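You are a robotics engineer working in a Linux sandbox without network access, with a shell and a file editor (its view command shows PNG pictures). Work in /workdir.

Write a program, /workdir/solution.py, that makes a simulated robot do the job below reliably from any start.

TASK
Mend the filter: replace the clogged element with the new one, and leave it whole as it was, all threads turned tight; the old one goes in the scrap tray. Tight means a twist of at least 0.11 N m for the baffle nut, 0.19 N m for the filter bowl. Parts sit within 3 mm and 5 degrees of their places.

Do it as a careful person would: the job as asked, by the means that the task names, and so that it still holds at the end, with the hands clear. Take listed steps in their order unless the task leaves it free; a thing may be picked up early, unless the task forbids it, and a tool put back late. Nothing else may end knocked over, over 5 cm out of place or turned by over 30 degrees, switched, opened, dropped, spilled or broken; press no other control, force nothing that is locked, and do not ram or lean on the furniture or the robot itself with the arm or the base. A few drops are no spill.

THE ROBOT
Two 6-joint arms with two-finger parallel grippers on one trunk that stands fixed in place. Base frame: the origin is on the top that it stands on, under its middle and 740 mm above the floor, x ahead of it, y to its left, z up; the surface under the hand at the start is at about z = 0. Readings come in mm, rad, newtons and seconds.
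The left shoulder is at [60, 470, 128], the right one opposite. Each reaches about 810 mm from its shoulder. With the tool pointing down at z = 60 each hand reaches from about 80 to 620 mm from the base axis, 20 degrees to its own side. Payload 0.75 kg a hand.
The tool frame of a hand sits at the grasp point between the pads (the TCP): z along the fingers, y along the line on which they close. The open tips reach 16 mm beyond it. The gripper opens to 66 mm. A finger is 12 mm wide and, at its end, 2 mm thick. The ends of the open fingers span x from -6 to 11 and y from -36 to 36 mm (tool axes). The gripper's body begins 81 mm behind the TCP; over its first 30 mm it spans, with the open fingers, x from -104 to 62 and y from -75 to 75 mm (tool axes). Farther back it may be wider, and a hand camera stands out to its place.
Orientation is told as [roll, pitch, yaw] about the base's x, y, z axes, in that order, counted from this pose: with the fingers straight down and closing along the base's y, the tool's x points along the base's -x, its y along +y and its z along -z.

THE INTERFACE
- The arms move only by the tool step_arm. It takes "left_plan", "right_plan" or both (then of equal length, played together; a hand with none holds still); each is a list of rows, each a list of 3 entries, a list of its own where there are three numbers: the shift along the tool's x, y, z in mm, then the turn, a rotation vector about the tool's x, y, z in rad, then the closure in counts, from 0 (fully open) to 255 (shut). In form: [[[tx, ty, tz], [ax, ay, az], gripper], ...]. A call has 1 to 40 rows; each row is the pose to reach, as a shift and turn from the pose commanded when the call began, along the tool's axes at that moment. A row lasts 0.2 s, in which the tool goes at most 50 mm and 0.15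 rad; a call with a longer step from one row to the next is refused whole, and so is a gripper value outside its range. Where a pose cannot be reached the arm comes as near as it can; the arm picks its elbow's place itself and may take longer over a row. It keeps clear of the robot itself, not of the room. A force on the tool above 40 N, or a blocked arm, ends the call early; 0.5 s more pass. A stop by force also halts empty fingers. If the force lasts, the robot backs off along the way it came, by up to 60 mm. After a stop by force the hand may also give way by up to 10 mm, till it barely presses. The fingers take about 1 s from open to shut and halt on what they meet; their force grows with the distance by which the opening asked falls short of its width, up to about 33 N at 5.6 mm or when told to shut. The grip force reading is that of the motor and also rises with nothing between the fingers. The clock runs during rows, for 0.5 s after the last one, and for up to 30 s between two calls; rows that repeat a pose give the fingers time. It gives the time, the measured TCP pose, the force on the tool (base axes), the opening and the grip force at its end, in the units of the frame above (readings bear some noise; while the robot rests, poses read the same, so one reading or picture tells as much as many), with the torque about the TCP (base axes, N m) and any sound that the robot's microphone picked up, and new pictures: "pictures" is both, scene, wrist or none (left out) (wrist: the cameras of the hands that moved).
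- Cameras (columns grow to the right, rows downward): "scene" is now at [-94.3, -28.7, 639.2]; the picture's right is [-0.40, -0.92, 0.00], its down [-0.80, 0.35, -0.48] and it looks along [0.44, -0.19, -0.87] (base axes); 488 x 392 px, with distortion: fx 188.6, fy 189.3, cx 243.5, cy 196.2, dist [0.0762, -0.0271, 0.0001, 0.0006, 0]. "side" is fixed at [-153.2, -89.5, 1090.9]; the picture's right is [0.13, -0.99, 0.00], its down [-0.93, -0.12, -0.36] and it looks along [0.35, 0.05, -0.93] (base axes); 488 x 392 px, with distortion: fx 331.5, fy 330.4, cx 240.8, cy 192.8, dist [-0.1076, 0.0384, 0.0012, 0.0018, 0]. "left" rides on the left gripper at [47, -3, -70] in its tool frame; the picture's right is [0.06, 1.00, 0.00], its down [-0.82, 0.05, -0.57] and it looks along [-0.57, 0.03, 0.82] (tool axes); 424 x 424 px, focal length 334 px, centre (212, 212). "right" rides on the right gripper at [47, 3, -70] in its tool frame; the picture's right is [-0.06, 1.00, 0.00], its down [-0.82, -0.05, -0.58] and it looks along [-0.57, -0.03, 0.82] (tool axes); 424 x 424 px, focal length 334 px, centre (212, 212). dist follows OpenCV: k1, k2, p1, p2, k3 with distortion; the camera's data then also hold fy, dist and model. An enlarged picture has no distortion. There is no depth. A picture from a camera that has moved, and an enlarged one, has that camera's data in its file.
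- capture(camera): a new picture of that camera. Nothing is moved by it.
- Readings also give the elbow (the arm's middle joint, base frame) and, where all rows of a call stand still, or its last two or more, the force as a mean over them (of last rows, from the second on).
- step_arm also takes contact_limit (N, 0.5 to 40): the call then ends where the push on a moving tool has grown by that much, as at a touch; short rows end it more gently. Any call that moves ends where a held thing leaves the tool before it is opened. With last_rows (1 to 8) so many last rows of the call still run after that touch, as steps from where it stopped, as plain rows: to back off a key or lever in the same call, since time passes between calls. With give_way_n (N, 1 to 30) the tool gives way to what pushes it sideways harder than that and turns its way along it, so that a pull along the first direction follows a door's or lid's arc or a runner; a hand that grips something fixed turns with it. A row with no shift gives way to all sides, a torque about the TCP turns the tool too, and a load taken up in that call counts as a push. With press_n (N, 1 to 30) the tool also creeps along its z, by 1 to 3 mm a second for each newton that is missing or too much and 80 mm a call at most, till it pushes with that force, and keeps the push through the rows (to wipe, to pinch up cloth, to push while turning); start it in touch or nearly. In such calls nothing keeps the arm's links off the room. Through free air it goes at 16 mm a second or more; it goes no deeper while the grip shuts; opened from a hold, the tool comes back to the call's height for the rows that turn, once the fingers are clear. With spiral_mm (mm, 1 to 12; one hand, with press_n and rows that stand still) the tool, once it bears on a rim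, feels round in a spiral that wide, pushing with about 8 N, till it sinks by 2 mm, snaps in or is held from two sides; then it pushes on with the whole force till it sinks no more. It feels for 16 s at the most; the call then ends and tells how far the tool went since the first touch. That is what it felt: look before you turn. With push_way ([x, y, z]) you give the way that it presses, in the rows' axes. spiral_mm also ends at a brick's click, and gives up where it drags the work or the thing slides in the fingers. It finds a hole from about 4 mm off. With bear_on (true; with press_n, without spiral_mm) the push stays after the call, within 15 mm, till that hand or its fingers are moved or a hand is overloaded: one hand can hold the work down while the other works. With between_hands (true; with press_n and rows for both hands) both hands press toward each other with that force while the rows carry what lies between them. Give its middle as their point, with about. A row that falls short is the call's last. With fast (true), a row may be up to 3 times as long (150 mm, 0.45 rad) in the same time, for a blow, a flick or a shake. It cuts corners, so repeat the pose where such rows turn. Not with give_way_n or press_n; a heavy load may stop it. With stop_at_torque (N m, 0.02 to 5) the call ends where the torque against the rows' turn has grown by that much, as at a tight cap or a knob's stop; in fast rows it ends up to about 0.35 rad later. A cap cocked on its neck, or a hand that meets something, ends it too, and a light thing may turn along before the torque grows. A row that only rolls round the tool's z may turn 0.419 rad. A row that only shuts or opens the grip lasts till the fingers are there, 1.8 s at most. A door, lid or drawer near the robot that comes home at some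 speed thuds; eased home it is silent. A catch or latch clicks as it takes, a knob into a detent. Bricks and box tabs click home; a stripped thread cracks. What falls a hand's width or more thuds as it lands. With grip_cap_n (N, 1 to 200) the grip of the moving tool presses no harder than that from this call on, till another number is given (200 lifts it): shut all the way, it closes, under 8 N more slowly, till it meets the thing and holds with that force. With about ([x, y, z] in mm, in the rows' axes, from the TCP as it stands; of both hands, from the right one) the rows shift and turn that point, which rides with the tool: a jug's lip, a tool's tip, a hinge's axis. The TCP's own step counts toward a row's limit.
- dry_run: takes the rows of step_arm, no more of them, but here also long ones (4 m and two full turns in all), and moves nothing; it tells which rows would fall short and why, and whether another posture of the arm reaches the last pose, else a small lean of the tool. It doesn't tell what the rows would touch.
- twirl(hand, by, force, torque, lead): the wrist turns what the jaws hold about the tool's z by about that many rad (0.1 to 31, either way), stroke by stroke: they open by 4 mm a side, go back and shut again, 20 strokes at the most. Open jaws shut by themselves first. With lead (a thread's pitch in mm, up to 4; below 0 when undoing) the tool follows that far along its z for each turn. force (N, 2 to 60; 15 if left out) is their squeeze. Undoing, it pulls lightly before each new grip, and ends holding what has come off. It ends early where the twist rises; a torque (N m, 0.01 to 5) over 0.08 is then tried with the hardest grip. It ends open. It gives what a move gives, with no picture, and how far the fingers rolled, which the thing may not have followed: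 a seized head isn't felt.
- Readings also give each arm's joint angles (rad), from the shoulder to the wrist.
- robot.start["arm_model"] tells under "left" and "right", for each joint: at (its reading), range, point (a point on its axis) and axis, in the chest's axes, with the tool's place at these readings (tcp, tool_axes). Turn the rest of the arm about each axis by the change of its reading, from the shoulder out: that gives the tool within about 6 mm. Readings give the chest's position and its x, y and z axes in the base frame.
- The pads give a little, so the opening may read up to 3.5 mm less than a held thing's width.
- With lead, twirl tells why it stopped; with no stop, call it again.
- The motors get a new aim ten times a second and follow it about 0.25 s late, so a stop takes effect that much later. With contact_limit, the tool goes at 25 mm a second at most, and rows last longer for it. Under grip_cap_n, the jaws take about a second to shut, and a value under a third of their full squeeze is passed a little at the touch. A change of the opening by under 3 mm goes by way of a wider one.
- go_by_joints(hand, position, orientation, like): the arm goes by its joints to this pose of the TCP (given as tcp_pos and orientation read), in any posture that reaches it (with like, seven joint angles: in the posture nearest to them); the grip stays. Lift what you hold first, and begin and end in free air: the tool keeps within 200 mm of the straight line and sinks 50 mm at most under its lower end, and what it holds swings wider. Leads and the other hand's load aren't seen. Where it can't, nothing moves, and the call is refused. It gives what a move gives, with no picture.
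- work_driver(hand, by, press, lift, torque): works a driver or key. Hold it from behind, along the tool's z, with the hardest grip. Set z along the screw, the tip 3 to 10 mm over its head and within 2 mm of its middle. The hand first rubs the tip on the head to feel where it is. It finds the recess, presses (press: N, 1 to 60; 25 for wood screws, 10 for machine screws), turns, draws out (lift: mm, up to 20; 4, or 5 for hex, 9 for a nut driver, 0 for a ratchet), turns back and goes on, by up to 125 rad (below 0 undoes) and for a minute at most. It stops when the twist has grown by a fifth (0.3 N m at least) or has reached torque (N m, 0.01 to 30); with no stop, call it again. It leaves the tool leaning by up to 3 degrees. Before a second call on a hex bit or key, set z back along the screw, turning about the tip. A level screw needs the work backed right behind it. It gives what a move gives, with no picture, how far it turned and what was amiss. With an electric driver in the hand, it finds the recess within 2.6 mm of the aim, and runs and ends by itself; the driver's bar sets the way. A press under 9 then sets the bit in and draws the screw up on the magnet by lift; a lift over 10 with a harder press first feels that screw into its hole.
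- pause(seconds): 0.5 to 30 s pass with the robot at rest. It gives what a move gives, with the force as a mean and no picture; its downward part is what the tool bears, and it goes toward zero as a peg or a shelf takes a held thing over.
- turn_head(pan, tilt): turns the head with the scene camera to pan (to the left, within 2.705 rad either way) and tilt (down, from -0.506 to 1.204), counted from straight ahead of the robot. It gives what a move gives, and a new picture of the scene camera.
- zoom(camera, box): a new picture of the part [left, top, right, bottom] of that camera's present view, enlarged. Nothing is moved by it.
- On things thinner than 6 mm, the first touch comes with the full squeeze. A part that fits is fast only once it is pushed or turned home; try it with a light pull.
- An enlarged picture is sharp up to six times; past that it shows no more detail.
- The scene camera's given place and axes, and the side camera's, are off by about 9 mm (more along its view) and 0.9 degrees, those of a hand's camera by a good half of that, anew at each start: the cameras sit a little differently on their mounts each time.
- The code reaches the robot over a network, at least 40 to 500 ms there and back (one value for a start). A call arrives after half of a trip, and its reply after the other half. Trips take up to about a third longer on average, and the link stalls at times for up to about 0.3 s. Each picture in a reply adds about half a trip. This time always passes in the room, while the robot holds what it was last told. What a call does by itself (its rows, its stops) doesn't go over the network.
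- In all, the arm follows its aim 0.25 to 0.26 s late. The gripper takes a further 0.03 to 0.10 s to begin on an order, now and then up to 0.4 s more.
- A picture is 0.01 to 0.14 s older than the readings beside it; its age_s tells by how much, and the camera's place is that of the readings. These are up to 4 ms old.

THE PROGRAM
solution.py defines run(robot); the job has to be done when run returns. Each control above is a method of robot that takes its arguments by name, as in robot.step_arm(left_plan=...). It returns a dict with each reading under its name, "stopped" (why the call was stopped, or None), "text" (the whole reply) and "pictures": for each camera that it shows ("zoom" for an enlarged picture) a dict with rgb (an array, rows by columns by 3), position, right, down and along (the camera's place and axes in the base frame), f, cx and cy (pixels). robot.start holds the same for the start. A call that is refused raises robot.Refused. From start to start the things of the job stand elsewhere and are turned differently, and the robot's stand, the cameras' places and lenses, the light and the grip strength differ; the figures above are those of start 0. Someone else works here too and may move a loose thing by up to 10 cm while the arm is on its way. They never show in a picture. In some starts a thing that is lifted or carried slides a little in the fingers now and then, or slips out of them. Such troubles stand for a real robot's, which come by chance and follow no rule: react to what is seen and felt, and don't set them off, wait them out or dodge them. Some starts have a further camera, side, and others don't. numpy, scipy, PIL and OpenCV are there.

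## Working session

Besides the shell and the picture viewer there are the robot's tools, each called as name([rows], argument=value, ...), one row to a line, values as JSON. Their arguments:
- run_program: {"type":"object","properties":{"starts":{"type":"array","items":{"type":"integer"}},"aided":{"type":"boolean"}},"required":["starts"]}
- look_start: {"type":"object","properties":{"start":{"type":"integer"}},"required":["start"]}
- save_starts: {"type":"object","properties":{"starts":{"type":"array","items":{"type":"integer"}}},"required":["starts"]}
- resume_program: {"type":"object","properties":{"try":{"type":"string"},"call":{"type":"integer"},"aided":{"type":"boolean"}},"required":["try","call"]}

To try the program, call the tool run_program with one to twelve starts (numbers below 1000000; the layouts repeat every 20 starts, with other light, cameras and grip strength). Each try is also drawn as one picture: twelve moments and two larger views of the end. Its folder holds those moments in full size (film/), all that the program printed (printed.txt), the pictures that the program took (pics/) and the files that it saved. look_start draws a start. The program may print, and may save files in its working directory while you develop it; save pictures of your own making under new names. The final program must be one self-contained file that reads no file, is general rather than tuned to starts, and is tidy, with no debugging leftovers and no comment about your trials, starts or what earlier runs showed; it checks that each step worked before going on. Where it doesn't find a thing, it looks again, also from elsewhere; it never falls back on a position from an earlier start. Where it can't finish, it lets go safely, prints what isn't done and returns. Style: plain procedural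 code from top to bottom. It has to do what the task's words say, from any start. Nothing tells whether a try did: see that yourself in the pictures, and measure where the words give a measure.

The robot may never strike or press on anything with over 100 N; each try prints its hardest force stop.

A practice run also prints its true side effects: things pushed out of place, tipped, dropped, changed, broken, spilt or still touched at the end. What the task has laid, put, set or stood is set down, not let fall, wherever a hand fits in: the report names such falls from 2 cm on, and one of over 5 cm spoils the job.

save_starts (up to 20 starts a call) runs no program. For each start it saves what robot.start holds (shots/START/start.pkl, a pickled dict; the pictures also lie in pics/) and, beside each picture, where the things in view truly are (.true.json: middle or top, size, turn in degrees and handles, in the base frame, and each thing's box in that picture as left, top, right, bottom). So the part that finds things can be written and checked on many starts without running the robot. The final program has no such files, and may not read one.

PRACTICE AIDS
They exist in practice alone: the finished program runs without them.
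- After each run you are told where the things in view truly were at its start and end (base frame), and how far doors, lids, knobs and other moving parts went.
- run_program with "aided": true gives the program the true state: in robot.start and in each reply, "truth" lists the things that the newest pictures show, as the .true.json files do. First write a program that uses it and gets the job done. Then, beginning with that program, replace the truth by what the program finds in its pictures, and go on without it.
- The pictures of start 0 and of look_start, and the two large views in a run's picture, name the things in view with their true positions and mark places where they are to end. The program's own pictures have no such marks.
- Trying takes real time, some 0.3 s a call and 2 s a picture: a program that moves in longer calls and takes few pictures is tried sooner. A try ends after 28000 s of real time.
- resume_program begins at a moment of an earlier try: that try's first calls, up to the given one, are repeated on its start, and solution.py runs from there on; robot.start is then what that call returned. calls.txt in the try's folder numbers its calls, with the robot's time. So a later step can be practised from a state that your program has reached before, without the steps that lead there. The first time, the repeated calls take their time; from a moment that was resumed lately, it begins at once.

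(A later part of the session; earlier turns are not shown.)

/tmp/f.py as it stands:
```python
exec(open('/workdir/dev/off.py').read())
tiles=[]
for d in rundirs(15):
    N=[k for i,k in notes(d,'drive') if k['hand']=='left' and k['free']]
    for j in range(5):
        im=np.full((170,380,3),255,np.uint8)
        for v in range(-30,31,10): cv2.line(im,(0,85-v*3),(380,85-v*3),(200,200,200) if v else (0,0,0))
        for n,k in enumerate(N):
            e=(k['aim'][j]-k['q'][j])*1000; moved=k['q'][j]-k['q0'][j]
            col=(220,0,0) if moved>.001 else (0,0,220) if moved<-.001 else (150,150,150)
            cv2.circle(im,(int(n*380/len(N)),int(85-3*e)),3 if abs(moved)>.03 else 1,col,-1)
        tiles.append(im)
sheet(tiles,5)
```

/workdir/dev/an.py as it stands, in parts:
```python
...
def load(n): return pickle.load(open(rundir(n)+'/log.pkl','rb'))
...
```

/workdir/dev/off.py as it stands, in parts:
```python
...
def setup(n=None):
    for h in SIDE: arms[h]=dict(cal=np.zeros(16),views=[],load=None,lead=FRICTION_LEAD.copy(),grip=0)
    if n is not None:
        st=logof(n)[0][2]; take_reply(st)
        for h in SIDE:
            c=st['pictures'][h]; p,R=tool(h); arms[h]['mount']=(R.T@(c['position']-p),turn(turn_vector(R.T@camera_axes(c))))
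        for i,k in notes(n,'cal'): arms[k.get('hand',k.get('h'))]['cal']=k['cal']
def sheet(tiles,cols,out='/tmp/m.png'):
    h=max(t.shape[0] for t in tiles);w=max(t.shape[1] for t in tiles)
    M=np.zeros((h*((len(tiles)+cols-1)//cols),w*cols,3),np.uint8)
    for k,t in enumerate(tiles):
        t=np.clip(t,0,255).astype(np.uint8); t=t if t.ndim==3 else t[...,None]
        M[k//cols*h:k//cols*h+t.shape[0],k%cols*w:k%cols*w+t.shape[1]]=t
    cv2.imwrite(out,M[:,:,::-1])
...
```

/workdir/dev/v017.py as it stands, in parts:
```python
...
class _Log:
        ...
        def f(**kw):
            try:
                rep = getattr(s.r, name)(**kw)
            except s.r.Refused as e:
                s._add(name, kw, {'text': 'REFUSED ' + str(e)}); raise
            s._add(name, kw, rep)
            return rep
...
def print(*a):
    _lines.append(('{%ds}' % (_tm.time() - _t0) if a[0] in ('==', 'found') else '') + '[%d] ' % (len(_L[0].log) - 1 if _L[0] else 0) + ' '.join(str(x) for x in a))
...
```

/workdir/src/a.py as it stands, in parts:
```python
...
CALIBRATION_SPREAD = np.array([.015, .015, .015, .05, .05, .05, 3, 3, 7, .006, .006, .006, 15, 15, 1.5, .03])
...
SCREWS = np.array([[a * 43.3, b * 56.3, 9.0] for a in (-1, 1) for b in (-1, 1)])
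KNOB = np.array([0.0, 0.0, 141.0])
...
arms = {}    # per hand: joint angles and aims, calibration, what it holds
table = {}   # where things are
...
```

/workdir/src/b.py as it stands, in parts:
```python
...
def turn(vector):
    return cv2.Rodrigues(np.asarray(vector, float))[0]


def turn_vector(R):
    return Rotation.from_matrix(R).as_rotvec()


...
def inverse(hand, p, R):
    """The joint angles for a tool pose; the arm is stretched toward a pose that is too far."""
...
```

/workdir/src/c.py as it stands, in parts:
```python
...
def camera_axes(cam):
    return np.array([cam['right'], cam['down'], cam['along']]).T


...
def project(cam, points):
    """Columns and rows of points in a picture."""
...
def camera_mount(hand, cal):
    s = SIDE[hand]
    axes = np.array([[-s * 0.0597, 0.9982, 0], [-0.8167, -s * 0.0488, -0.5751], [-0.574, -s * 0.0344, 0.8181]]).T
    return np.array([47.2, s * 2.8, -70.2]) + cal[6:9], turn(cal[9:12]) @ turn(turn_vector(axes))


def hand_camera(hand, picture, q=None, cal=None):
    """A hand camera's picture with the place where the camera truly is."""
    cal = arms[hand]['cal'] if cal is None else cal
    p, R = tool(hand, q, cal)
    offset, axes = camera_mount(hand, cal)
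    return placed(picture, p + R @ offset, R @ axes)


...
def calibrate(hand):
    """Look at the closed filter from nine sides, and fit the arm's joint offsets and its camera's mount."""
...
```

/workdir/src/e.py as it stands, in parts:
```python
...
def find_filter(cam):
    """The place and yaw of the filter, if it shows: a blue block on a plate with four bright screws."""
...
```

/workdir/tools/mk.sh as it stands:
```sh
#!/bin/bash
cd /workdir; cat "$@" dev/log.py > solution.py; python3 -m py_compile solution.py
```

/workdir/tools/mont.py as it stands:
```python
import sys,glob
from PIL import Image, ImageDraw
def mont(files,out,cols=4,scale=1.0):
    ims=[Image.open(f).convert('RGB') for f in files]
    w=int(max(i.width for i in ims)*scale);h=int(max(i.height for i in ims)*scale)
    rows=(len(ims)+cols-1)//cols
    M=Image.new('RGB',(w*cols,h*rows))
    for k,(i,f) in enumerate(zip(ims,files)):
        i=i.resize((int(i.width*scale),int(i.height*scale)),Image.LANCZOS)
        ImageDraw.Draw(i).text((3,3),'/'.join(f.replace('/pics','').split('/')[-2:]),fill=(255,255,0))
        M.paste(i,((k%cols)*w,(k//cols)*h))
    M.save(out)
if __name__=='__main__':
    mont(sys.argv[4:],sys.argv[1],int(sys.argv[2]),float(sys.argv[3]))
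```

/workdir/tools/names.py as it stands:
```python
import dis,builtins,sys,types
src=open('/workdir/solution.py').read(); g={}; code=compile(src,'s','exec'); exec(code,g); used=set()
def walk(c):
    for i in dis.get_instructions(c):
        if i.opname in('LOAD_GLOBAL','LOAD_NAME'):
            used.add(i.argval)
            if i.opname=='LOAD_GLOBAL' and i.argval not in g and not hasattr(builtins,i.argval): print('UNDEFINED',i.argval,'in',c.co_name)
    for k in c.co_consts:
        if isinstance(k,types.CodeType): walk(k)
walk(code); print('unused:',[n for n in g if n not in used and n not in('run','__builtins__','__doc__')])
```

View /workdir/runs/032_start476/film.png

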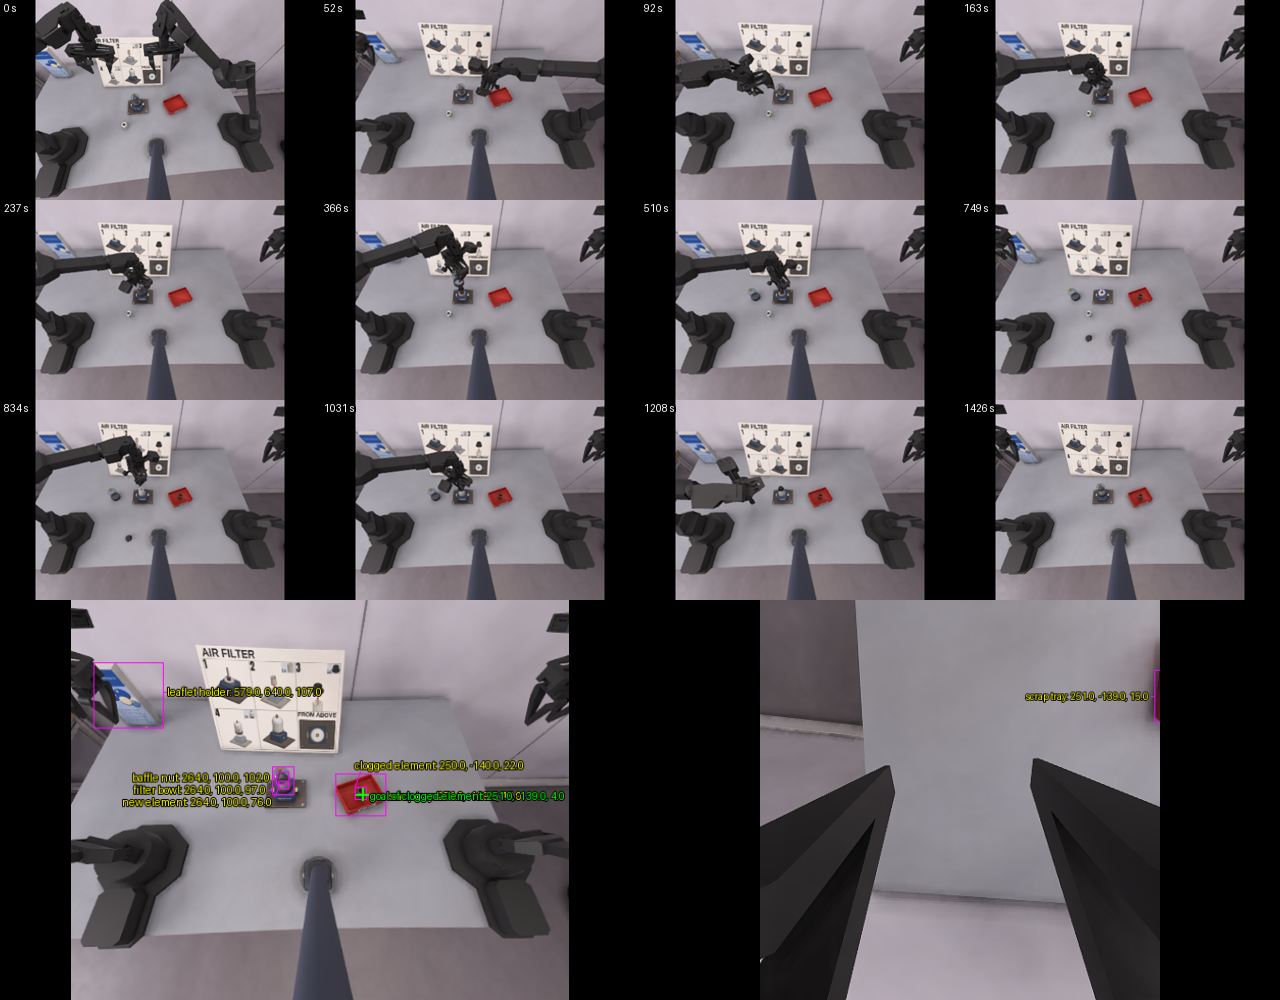

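```bash
cd /workdir && cp solution.py keep/solution_032_clean.py && ls runs/032_start476 runs/032_start476/pics | head -150; grep -n -i "stopped\|passed" runs/032_start476/calls.txt | cut -c1-200 | head; sed -n 1,5p runs/032_start476/calls.txt | cut -c1-300; cat tools/calls.py
```

```text
runs/032_start476:
calls.txt
film
film.png
pics
printed.txt
solution.py

runs/032_start476/pics:
000_left.json
000_left.png
000_right.json
000_right.png
000_scene.json
000_scene.png
000_side.json
000_side.png
010_scene.json
010_scene.png
011_zoom.json
011_zoom.png
012_zoom.json
012_zoom.png
016_right.json
016_right.png
019_right.json
019_right.png
021_right.json
021_right.png
024_right.json
024_right.png
026_right.json
026_right.png
029_right.json
029_right.png
031_right.json
031_right.png
034_right.json
034_right.png
036_right.json
036_right.png
042_left.json
042_left.png
044_left.json
044_left.png
047_left.json
047_left.png
050_left.json
050_left.png
052_left.json
052_left.png
055_left.json
055_left.png
057_left.json
057_left.png
060_left.json
060_left.png
063_left.json
063_left.png
067_zoom.json
067_zoom.png
076_left.json
076_left.png
139_left.json
139_left.png
152_left.json
152_left.png
167_left.json
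167_left.png
181_left.json
181_left.png
191_left.json
191_left.png
193_left.json
193_left.png
203_left.json
203_left.png
211_left.json
211_left.png
309_left.json
309_left.png
311_left.json
311_left.png
322_left.json
322_left.png
329_right.json
329_right.png
332_right.json
332_right.png
335_right.json
335_right.png
341_right.json
341_right.png
343_right.json
343_right.png
345_right.json
345_right.png
355_right.json
355_right.png
360_zoom.json
360_zoom.png
361_zoom.json
361_zoom.png
362_scene.json
362_scene.png
363_zoom.json
363_zoom.png
364_zoom.json
364_zoom.png
365_zoom.json
365_zoom.png
369_left.json
369_left.png
371_left.json
371_left.png
374_left.json
374_left.png
379_left.json
379_left.png
383_left.json
383_left.png
410_left.json
410_left.png
413_left.json
413_left.png
419_left.json
419_left.png
421_left.json
421_left.png
423_left.json
423_left.png
428_left.json
428_left.png
430_left.json
430_left.png
442_left.json
442_left.png
518_left.json
518_left.png
523_left.json
523_left.png
525_left.json
525_left.png
528_left.json
528_left.png
535_zoom.json
535_zoom.png
536_scene.json
536_scene.png
537_zoom.json
1 1.2 s pause
2 2.4 s go_by_joints
3 5.0 s step_arm
4 7.6 s step_arm
5 8.7 s go_by_joints
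import sys
exec(open('/workdir/dev/off.py').read())
d=sorted(glob.glob('/workdir/runs/'+sys.argv[1]+'*'))[0]; L=logof(d); a,b=int(sys.argv[2]),int(sys.argv[3]); names=sys.argv[4:]
h='left'
for i in range(a,min(b+1,len(L))):
    n,k,r=L[i]
    if n=='step_arm': h='left' if 'left_plan' in k else 'right'
    T=[(t['name'][:3],t['centre'],t['yaw'],t['tilt']) for t in r.get('truth',[]) if 'centre' in t and any(x in t['name'] for x in names)]
    if n=='step_arm' and 't' in r: s=(i,h[0],len(k[h+'_plan']),'g',k[h+'_plan'][-1][2],r[h+'_tcp_pos'],'yaw',r[h+'_orientation'][2],'F',r[h+'_contact_force'],'Tz',r[h+'_ft_torque'][2],'op',r[h+'_opening'],r[h+'_grasp_force'],(r['stopped'] or '')[:60],T or '')
    else: s=(i,n,k if n!='step_arm' else r['text'][:100],T or '')
    print(' '.join(map(str,s)).replace(', ',',').replace('.0,',','))
```

```bash
cd /workdir && sed -n 125,195p runs/032_start476/calls.txt | tr '\n' ';'; echo; python tools/mont.py /tmp/m476.png 3 1 runs/032_start476/pics/{076,139,152,167,181,191}_left.png; cat tools/build.sh tools/final.sh; cat dev/log.py | head -60
```

```text
125 297.2 s step_arm;126 303.0 s step_arm;127 304.4 s step_arm;128 308.5 s step_arm;129 311.9 s step_arm;130 313.0 s go_by_joints;131 318.8 s step_arm;132 320.0 s step_arm;133 321.9 s step_arm;134 323.7 s step_arm;135 324.2 s capture;136 325.8 s step_arm;137 327.1 s step_arm;138 329.0 s step_arm;139 332.9 s step_arm;140 336.3 s step_arm;141 338.9 s step_arm;142 340.1 s go_by_joints;143 343.6 s step_arm;144 344.8 s step_arm;145 346.9 s step_arm;146 348.7 s step_arm;147 349.2 s capture;148 350.8 s step_arm;149 352.1 s step_arm;150 354.2 s step_arm;151 360.0 s step_arm;152 361.4 s step_arm;153 366.1 s step_arm;154 370.1 s step_arm;155 371.4 s step_arm;156 371.9 s capture;157 375.3 s step_arm;158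 375.8 s capture;159 378.1 s step_arm;160 379.5 s step_arm;161 380.9 s step_arm;162 382.2 s step_arm;163 383.6 s step_arm;164 384.8 s step_arm;165 386.2 s step_arm;166 389.2 s step_arm;167 389.7 s capture;168 393.6 s step_arm;169 401.6 s step_arm;170 403.0 s step_arm;171 404.5 s step_arm;172 406.3 s step_arm;173 408.1 s step_arm;174 408.5 s capture;175 410.0 s step_arm;176 411.4 s step_arm;177 413.0 s step_arm;178 418.7 s step_arm;179 420.1 s step_arm;180 421.5 s step_arm;181 422.8 s step_arm;182 428.6 s step_arm;183 430.0 s step_arm;184 431.3 s step_arm;185 432.7 s step_arm;186 438.5 s step_arm;187 439.8 s step_arm;188 441.2 s step_arm;189 442.6 s step_arm;190 448.3 s step_arm;191 449.7 s step_arm;192 451.1 s step_arm;193 456.9 s step_arm;194 458.2 s step_arm;195 459.6 s step_arm;
#!/bin/bash
cd /workdir; tools/mk.sh src/*.py dev/dbg.py "$@"
python tools/names.py
#!/bin/bash
cd /workdir; cat src/*.py | grep -v '# DBG' > solution.py; python tools/names.py; awk 'length>120' solution.py; wc -l solution.py

# ---- development logging wrapper ----
import pickle as _pk, traceback as _tb, builtins as _bi
class _Log:
    def __init__(s, robot):
        s.r = robot; s.start = robot.start; s.Refused = robot.Refused; s.log = []
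        s._add('start', {}, robot.start)
    def _add(s, name, kw, rep):
        d = {k: v for k, v in rep.items() if k != 'pictures'}
        d['pictures'] = {c: {k: v for k, v in p.items() if k != 'rgb'} for c, p in rep.get('pictures', {}).items()}
        s.log.append((name, kw, d))
    def note(s, tag, **kw):
        s.log[-1][2].setdefault('notes', []).append((tag, kw))
    def __getattr__(s, name):
        def f(**kw):
            try:
                rep = getattr(s.r, name)(**kw)
            except s.r.Refused as e:
                s._add(name, kw, {'text': 'REFUSED ' + str(e)}); raise
            s._add(name, kw, rep)
            return rep
        return f
import time as _tm
_t0 = _tm.time()
_lines = []
_L = [None]
def print(*a):
    _lines.append(('{%ds}' % (_tm.time() - _t0) if a[0] in ('==', 'found') else '') + '[%d] ' % (len(_L[0].log) - 1 if _L[0] else 0) + ' '.join(str(x) for x in a))
_run = run
def run(robot):
    import numpy
    numpy.set_printoptions(precision=2, suppress=True, linewidth=160)
    L = _L[0] = _Log(robot)
    try:
        _run(L)
    except Exception:
        print(_tb.format_exc())
    _pk.dump(L.log, open('log.pkl', 'wb'))
    open('out.txt', 'w').write('\n'.join(_lines) + '\n')
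    _bi.print(('\n'.join(_lines[-1:]))[-120:])
```

View /tmp/m476.png

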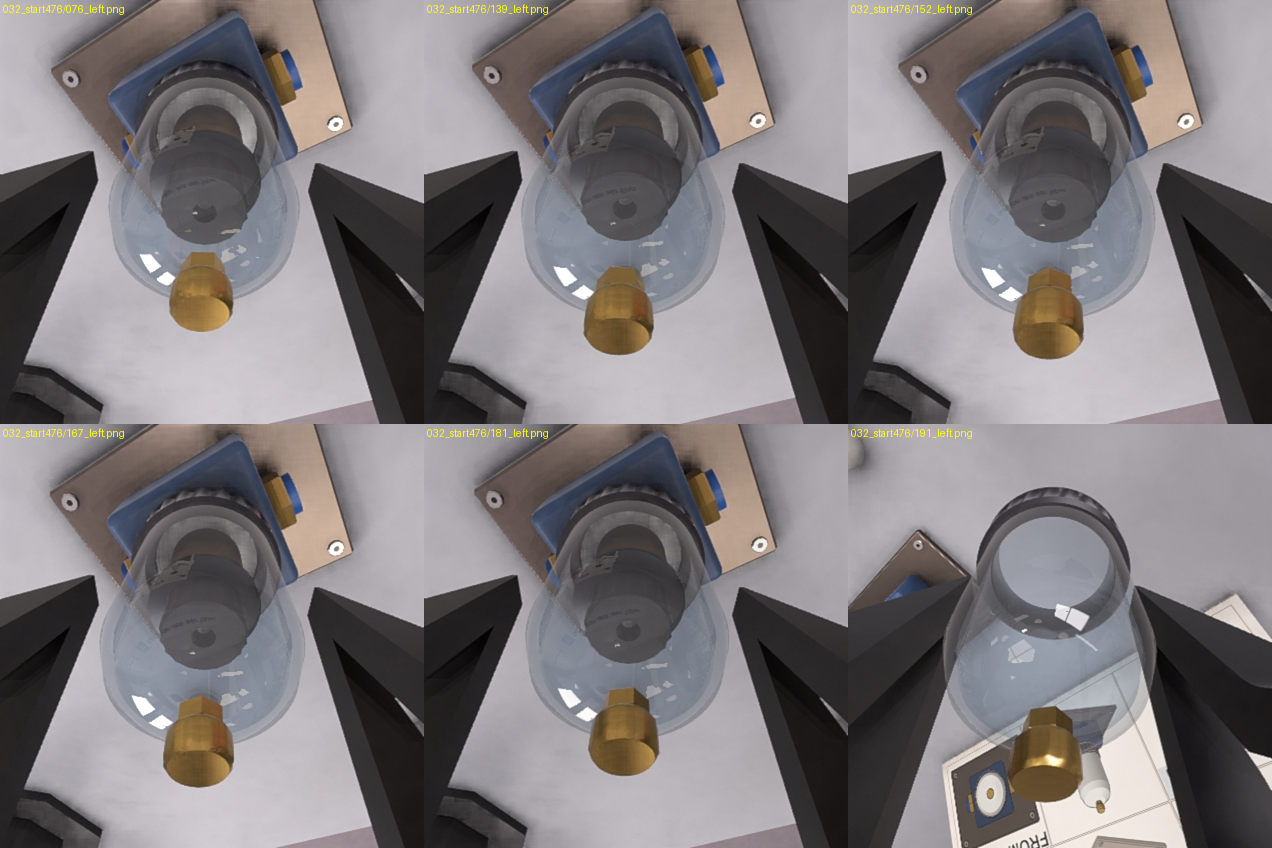

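```bash
cd /workdir
tools/build.sh; python tools/mont.py /tmp/m481.png 6 0.5 $(ls runs/032_start481/pics/*_left.png | sed -n 2,19p)
```

```text
unused: []
```

View /tmp/m481.png

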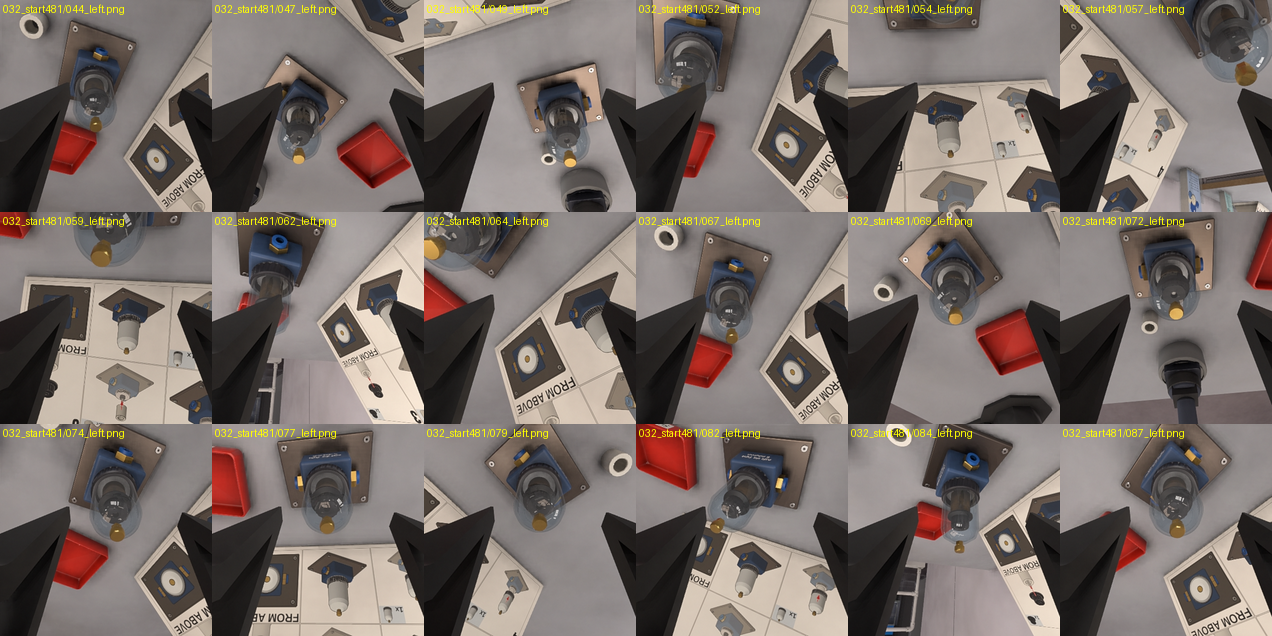

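run_program(starts=[476,481], aided=true)

```text
start 476: the program ran to its end; ended at 1228 s after 506 calls; force stops 0; side effects: none; picture: runs/033_start476/film.png
truly, at the start (base frame, mm): new element middle [140.0, 172.0, 18.0], turned 130.0 degrees; baffle nut middle [264.0, 100.0, 102.0], turned -90.0 degrees; filter bowl middle [264.0, 100.0, 97.0], turned -90.0 degrees; clogged element middle [264.0, 100.0, 76.0], turned -90.0 degrees; scrap tray top [251.0, -140.0, 4.0], turned -69.0 degrees; scrap tray middle [251.0, -140.0, 15.0], turned -69.0 degrees; leaflet middle [532.0, 125.0, 133.0], turned -93.0 degrees
truly, at the end (base frame, mm): new element middle [264.0, 100.0, 76.0], turned 145.0 degrees; baffle nut middle [264.0, 100.0, 102.0], turned -91.0 degrees; filter bowl middle [264.0, 100.0, 97.0], turned -104.0 degrees; clogged element middle [249.0, -141.0, 22.0], turned -105.0 degrees; scrap tray top [251.0, -139.0, 4.0], turned -69.0 degrees; scrap tray middle [251.0, -139.0, 15.0], turned -69.0 degrees; leaflet holder middle [579.0, 640.0, 107.0], turned -90.0 degrees
[506] The filter is mended.

start 481: the program ran to its end; ended at 1188 s after 543 calls; force stops 0; side effects: none; picture: runs/033_start481/film.png
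truly, at the start (base frame, mm): new element middle [120.0, 47.0, 18.0], turned -176.0 degrees; baffle nut middle [214.0, 0.0, 102.0], turned -90.0 degrees; filter bowl middle [214.0, 0.0, 97.0], turned -90.0 degrees; clogged element middle [214.0, 0.0, 76.0], turned -90.0 degrees; scrap tray top [202.0, -191.0, 4.0], turned -102.0 degrees; leaflet middle [454.0, 4.0, 133.0], turned -92.0 degrees; scrap tray middle [202.0, -191.0, 15.0], turned -102.0 degrees
truly, at the end (base frame, mm): new element middle [214.0, 0.0, 76.0], turned 172.0 degrees; baffle nut middle [214.0, 0.0, 102.0], turned -55.0 degrees; filter bowl middle [214.0, 0.0, 97.0], turned -118.0 degrees; clogged element middle [203.0, -195.0, 22.0], turned -101.0 degrees; scrap tray top [202.0, -191.0, 4.0], turned -102.0 degrees; leaflet holder middle [529.0, 540.0, 107.0], turned -90.0 degrees; scrap tray middle [202.0, -191.0, 15.0], turned -102.0 degrees
[543] The filter is mended.
```

```bash
cd /workdir && cp keep/solution_032_clean.py solution.py; cat dev/off.py; cat dev/dbg.py | head -60; grep -n "DBG" src/*.py | cut -c1-220; cat runs/032_start481/pics/044_left.json; head -12 runs/033_start481/out.txt | cut -c1-220; grep -n Mishap runs/033_start4*/out.txt; cat dev/sub.py
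```

```text
import pickle,glob,json,sys,os,time
for f in sorted(glob.glob('/workdir/src/*.py')): exec(compile(''.join(l if '# DBG' not in l else '\n' for l in open(f)),f,'exec'))
np.set_printoptions(precision=2,suppress=True,linewidth=170)
def rundir(n): return n if isinstance(n,str) else glob.glob('/workdir/runs/%03d_*'%n)[0] if isinstance(n,int) else glob.glob('/workdir/runs/%03d_start%d'%n)[0]
def rundirs(*ns): return [d for n in ns for d in sorted(glob.glob('/workdir/runs/%03d_*'%n),key=lambda d:int(d.split('start')[1].split('_')[0]))]
def logof(n): return pickle.load(open(rundir(n)+'/log.pkl','rb'))
class Lazy(dict):
    pass
def pics(n,only=None):
    L=logof(n); out=[]; files={}
    for f in sorted(glob.glob(rundir(n)+'/pics/*.png'),key=lambda f:int(f.split('/')[-1].split('_')[0])): files.setdefault(f.split('_')[-1][:-4],[]).append(f)
    last=None;T={}
    for i,(name,kw,r) in enumerate(L):
        if 'left_tcp_pos' in r: last=r
        T=dict(T,**{t['name']:t for t in r.get('truth',[]) if 'centre' in t})
        for c,p in r['pictures'].items():
            p=dict(p); f=files[c].pop(0); p['file']=f; p['kw']=kw; p['T']=T
            if only is None or only(i,c): p['rgb']=cv2.imread(f)[:,:,::-1].copy(); out.append((i,c,p,last))
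    return out
def notes(n,tag): return [(i,kw) for i,(_,_,r) in enumerate(logof(n)) for t,kw in r.get('notes',[]) if t==tag]
def setup(n=None):
    for h in SIDE: arms[h]=dict(cal=np.zeros(16),views=[],load=None,lead=FRICTION_LEAD.copy(),grip=0)
    if n is not None:
        st=logof(n)[0][2]; take_reply(st)
        for h in SIDE:
            c=st['pictures'][h]; p,R=tool(h); arms[h]['mount']=(R.T@(c['position']-p),turn(turn_vector(R.T@camera_axes(c))))
        for i,k in notes(n,'cal'): arms[k.get('hand',k.get('h'))]['cal']=k['cal']
def sheet(tiles,cols,out='/tmp/m.png'):
    h=max(t.shape[0] for t in tiles);w=max(t.shape[1] for t in tiles)
    M=np.zeros((h*((len(tiles)+cols-1)//cols),w*cols,3),np.uint8)
    for k,t in enumerate(tiles):
        t=np.clip(t,0,255).astype(np.uint8); t=t if t.ndim==3 else t[...,None]
        M[k//cols*h:k//cols*h+t.shape[0],k%cols*w:k%cols*w+t.shape[1]]=t
    cv2.imwrite(out,M[:,:,::-1])
def label(im,s): im=np.ascontiguousarray(np.clip(im,0,255).astype(np.uint8)); cv2.putText(im,str(s),(2,12),0,0.42,(255,255,0),1); return im
def draw(cam,part,foot,axis,s='',size=200,g=0.7):
    pts,_=outline(cam,part,foot,axis); uv=project(cam,pts).T; c=(uv.max(0)+uv.min(0))/2; w=np.ptp(uv,axis=0).max()*1.35; k=size/w
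    M=np.array([[k,0,size/2-k*c[0]],[0,k,size/2-k*c[1]]]); im=cv2.warpAffine((255*(cam['rgb']/255.)**g).astype(np.uint8),M,(size,size),flags=cv2.INTER_CUBIC)
    for p in np.round(uv*k+M[:,2]).astype(int): im[p[1],p[0]]=(0,255,0)
    return label(im,s)
def tfoot(t): return np.array([*t['centre'][:2],t['foot_top_z'][0]],float)
def camat(d,i):
    setup()
    for _,k in notes(d,'cal'): arms[k['hand']]['cal']=k['cal']
    (j,c,p,r),=pics(d,lambda j,c:j==i); take_reply(r); k=notes(d,'filter')[0][1]; table['filter'],table['yaw']=k['F'],k['yaw']
    return hand_camera(c,p)
RESUME = None
def dbg_reply(r):
    extra = [l[:150] for l in r['text'].split('\n') if not l.startswith(('left_', 'right_', 't:', 'chest', 'head pan', 'left joints', 'right joints', 'stops so far'))]
    if extra and 'torque grew' not in extra[0]: print('   >>', extra)
def truth(r=None):
    out = {}
    for name, kw, d in link['robot'].log:
        out.update({t['name']: t for t in d.get('truth', []) if 'centre' in t})
        if 'F0' not in link and BOWL in out: link['F0'] = np.array(out[BOWL]['centre']) * [1, 1, 0]
    return out
def tr(name):
    t = truth().get(name)
    return (t['centre'][:2], t['yaw'], t['tilt'], t['foot_top_z'][0]) if t else ''
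def err(part, foot, axis):
    t = truth().get(part)
    return 'err %s tilt %d' % ((foot + axis * PARTS[part]['height'] / 2 - table['filter'] + link['F0'] - t['centre']).round(1), t['tilt']) if t else ''
def show(h, tag='', name=None):
    r = link['reply']; p, R = tool(h)
    print(tag, 'p', (p - table['filter']).round(1), 'Fz', r[h + '_contact_force'][2], 'Tz', r[h + '_ft_torque'][2], 'op', r[h + '_opening'], r[h + '_grasp_force'], tr(name) if tag.startswith('seat') else '')
def dbg_state(name, arguments):
    import copy; link['step'] = name
    truth(); link['robot'].note('state', step=(name, arguments), arms=copy.deepcopy(arms), table=copy.deepcopy({k: v for k, v in table.items()}), F0=link.get('F0'))
def dbg_resume(steps):
    if not RESUME: return steps
    import pickle, zlib, base64
    st = pickle.loads(zlib.decompress(base64.b64decode(RESUME))); arms.update(st['arms']); table.update(st['table'])
    if st['F0'] is not None: link['F0'] = st['F0']
    while (steps[0][1].__name__, tuple(steps[0][2:])) != st['step']: steps.pop(0)
    return steps
BREAKAWAY = False
def dbg_breakaway(hand, part, first):
    if not BREAKAWAY: return
    y0 = tr(part)
    grip_on_filter(hand, part, PARTS[part]['home'], first - 1)
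    tw = []
    for k in range(8): nudge(hand, 5, -0.012); tw.append((reading(hand, 'ft_torque')[2], tr(part)[1]))
    for k in range(7): nudge(hand, 5, -0.1); tw.append((reading(hand, 'ft_torque')[2], tr(part)[1]))
    print('breakaway', y0[1], tw)
    nudge(hand, 5, 0.35); tighten(hand, part)
src/b.py:89:    dbg_reply(reply)  # DBG
src/b.py:120:        print('restate', hand, (arm['q'] - arm['aim']) * 1000)  # DBG
src/b.py:178:    first = arm['q']  # DBG
src/b.py:186:    link['robot'].note('drive', hand=hand, q0=first, goal=goal, way=way, aim=arm['aim'], q=arm['q'], free=free, n=len(aims))  # DBG
src/b.py:201:    if bears(hand) or length(at - p) > 2 * within: print('go: off', hand, at - p, within, bears(hand))  # DBG
src/b.py:215:    print('centre', _, target[:2] - at)  # DBG
src/c.py:171:    print('cal', hand, [len(v[2]) for v in views], round(np.sqrt(np.mean(fit.fun ** 2)), 2), (np.abs(fit.fun) < 3).sum(), (np.abs(fit.fun) > 3).sum(), (arm['cal'] * np.where(CALIBRATION_SPREAD < 1, 1000, 1))
src/c.py:172:    link['robot'].note('cal', hand=hand, cal=arm['cal'])  # DBG
src/d.py:103:    link['tone'] = (round(float(np.log(red / blue)), 2), round(float(green), 2))  # DBG
src/e.py:39:            print('plate', len(screws), abs(scale), np.angle(scale), middle, np.abs(middle + scale * drawn - seen).max())  # DBG
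src/e.py:107:    link['robot'].note('map', clutter=table['clutter'], tray=table['tray'])  # DBG
src/e.py:122:    link['robot'].note('filter', F=table['filter'], yaw=table['yaw'])  # DBG
src/e.py:154:    link['robot'].note('change', change=change)  # DBG
src/e.py:169:    link.setdefault('cands', []).append((match, doubt, foot, axis)) if match - doubt > least else 0  # DBG
src/e.py:230:    print('found', part, ['%.2f' % f[0] for f in finds[:3]], err(part, *table['parts'][part]))  # DBG
src/e.py:292:    if np.argmin(costs): print('bow', bows[np.argmin(costs)], '%.1f -> %.1f' % (costs[0], min(costs)))  # DBG
src/e.py:355:    print('grasp', part, ['%.2f %s %.1f %.2f %.1f %d' % (c, h, y - heading(h, middle), *l) for c, h, y, *l in sorted(options)[:2]])  # DBG
src/f.py:24:    print('plain %.2f' % match) if match < least + 0.06 else 0  # DBG
src/f.py:29:    print('see', part, '%.2f' % match, pose[0], err(part, *pose))  # DBG
src/f.py:60:        print('load', '%.2f' % match, R.T @ (foot - p), 'tilt %.1f' % np.degrees((R.T @ axis)[0]), err(part, foot, axis))  # DBG
src/f.py:147:    show(hand, 'down', part)  # DBG
src/f.py:174:        show(hand, 'seat %d foot %s' % (tries, foot - middle), part)  # DBG
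src/f.py:202:        print('regrip', reading(hand, 'opening'))  # DBG
src/f.py:220:        link['robot'].note('pull', part=part, dz=tool(hand)[0][2] - p[2], f=reading(hand, 'contact_force')[2])  # DBG
src/f.py:222:            show(hand, 'free after %d by %.1f' % (_ + 1, tool(hand)[0][2] - p[2]), part)  # DBG
src/f.py:236:    print('tighten', twists)  # DBG
src/f.py:254:        if stopped: show(hand, 'screw %.1f' % turned, part)  # DBG
src/f.py:258:                dbg_breakaway(hand, part, first)  # DBG
src/f.py:291:    print('tray', red.mean(), (light & ~red).mean())  # DBG
src/f.py:333:            print('==', step.__name__, arguments, link['reply']['t'])  # DBG
src/f.py:334:            dbg_state(step.__name__, arguments)  # DBG
src/f.py:357:    steps = dbg_resume(steps)  # DBG
{"position": [183.7, 103.0, 271.5], "right": [0.9247, 0.3809, -0.0059], "down": [0.3079, -0.7382, 0.6002], "along": [0.2243, -0.5569, -0.7998], "f": 333.7, "cx": 212.0, "cy": 212.0, "age_s": 0.044}{0s}[1] == survey () 1.2
[2] restate left [-0.68  4.16  2.33 -0.19 -0.66 -0.71]
[5] restate right [ 1.02  2.83 -0.28  0.19  0.27 -0.96]
[10] plate 4 1.0026227587753176 -0.0049172713338118 (223.65453587341665-5.299496593311147j) 0.23730572215354728
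{9s}[10] == calibrate ('right',) 13.7
[29] cal right [3, 5, 3, 4, 3, 5, 3, 3, 4] 0.89 90 0 [  1.5   8.2   2.  -24.4 -49.9 -11.    3.3   1.    4.3  -3.8   1.2   5.1  -3.6  -3.7   1.4  -1.8]
{31s}[29] == calibrate ('left',) 50.7
[51] cal left [2, 4, 5, 3, 5, 3, 4, 3, 3] 0.82 87 1 [ -6.    2.8  11.2  88.5  26.   30.2   7.8 -11.3  -0.1   3.2  -9.9   2.2   5.4 -12.4   1.5  28.6]
{52s}[51] == map_table () 92.5
{55s}[54] == lay_aside ('filter bowl',) 99.2
[62] see filter bowl 0.43 [223.48  -5.21  49.2 ] err [-0.2  0.1  0.7] tilt 0
[112] free after 7 by 2.9 p [ -1.3   3.2 112.8] Fz -2.5 Tz 0.04 op 49.2 21.3 
def sub(f,*pairs):
    s=open(f).read()
    for a,b in zip(pairs[::2],pairs[1::2]):
        assert s.count(a)==1,(f,a,s.count(a)); s=s.replace(a,b)
    open(f,'w').write(s)
def swap(f,name,new):
    import re
    s=open(f).read(); m=re.search(r'^def %s\(.*?(?=\n\n\n|\Z)'%name,s,re.S|re.M); assert m,name
    open(f,'w').write((s[:m.start()]+new.strip('\n')+s[m.end():]).rstrip('\n').replace('\n'*6,'\n'*3)+('\n' if f.endswith('f.py') else '\n\n\n'))
```

```bash
cd /workdir && cat > dev/calrep.py <<'EOF'
exec(open('/workdir/dev/off.py').read())
def loadpic(f):
    c={k:(np.array(v,float) if isinstance(v,list) else v) for k,v in json.load(open(f[:-4]+'.json')).items()}
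    c['rgb']=cv2.imread(f)[:,:,::-1].copy(); return c
def q_of(hand,c):
    o,A=camera_mount(hand,np.zeros(16)); R=turn(turn_vector(camera_axes(c)))@A.T
    return inverse(hand,c['position']-R@o,R)
def filter_of(d):
    z=sorted(glob.glob(d+'/pics/*_zoom.png')); it=iter(z[1:])
    global head_view
    head_view=lambda p,t: loadpic(next(it))
    return find_filter(loadpic(z[0]))
def replay(d,hand,first=0,n=9):
    """run calibrate on recorded pictures"""
    global move,travel,hand_view,reading
    fs=iter(sorted(glob.glob(d+'/pics/*_%s.png'%hand))[1+first:1+first+n])
    move=travel=lambda *a,**k:None
    reading=lambda h,name:65.9
    def hand_view(h):
        c=loadpic(next(fs)); arms[h]['q']=q_of(h,c); return hand_camera(h,c)
    calibrate(hand)
EOF
cat > /tmp/t.py <<'EOF'
exec(open('/workdir/dev/calrep.py').read())
d='/workdir/runs/032_start481'; setup(); table['filter'],table['yaw']=filter_of(d); print(table)
_fs=find_screws; tiles=[]
def find_screws(cam,m,y,s):
    r=_fs(cam,m,y,s); print('cal',arms['left']['cal']*np.where(CALIBRATION_SPREAD<1,1000,1)); print({k:(v-m-SCREWS[k])[:2] for k,v in r.items()})
    im=cam['rgb'].copy()
    for k,v in r.items(): cv2.circle(im,tuple(np.int32(project(cam,v))),9,(0,255,0),1)
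    for v in list(SCREWS)+[KNOB]: cv2.circle(im,tuple(np.int32(project(cam,m+v))),3,(255,0,255),-1)
    tiles.append(im); return r
_fk=find_knob
def find_knob(cam):
    r=_fk(cam)
    if r is not None: cv2.circle(tiles[-1],tuple(np.int32(r)),12,(0,255,255),1)
    return r
for first in (0,9):
    try: replay(d,'left',first,3)
    except StopIteration: print('cal',arms['left']['cal']*np.where(CALIBRATION_SPREAD<1,1000,1))
sheet(tiles,3)
EOF
python /tmp/t.py
```

```text
{'filter': array([223.66,  -5.3 ,   0.  ]), 'yaw': np.float64(-0.0049355755404077994)}
cal [0. 0. 0. 0. 0. 0. 0. 0. 0. 0. 0. 0. 0. 0. 0. 0.]
{0: array([ 45.98, -13.9 ]), 1: array([ 67.91, -10.81])}
cal [  -0.36    6.51    7.04  -99.2    30.08 -146.88    0.37   -0.54    3.      0.64    0.46   -0.99  -21.47    1.85   -0.12  -35.25]
{}
cal [  -0.36    6.51    7.04  -99.2    30.08 -146.88    0.37   -0.54    3.      0.64    0.46   -0.99  -21.47    1.85   -0.12  -35.25]
{1: array([-20.36,  -1.98])}
cal [   5.73    9.98    8.79 -103.02  -11.34  -96.32    4.23   -3.93    8.14    3.52    3.33   -0.4   -18.35   15.34   -0.26  -68.8 ]
cal [0. 0. 0. 0. 0. 0. 0. 0. 0. 0. 0. 0. 0. 0. 0. 0.]
{1: array([-18.71, -17.86]), 3: array([-18.84, -10.89])}
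cal [-1.5   0.78  1.44 40.87  8.59 54.42  0.14  0.24  0.4  -0.4   0.09  0.65  5.04  5.08 -0.02 19.64]
{1: array([ -7.13, -10.18]), 2: array([ -6.06, -12.15])}
cal [ 1.48  9.38  1.49 83.37 19.87 73.31  2.61 -8.36 -2.4   6.38  1.55  1.65  2.43 -6.22  0.04 -5.33]
{0: array([-2.5 ,  1.46]), 1: array([-0.66,  1.31]), 2: array([-2.65,  0.11]), 3: array([-1.1 ,  0.48])}
cal [ -5.8    2.49  12.57  87.33  27.01  30.48   5.96 -12.02  -1.85   0.86  -3.28   1.1    6.1  -12.69   0.1   29.3 ]
```

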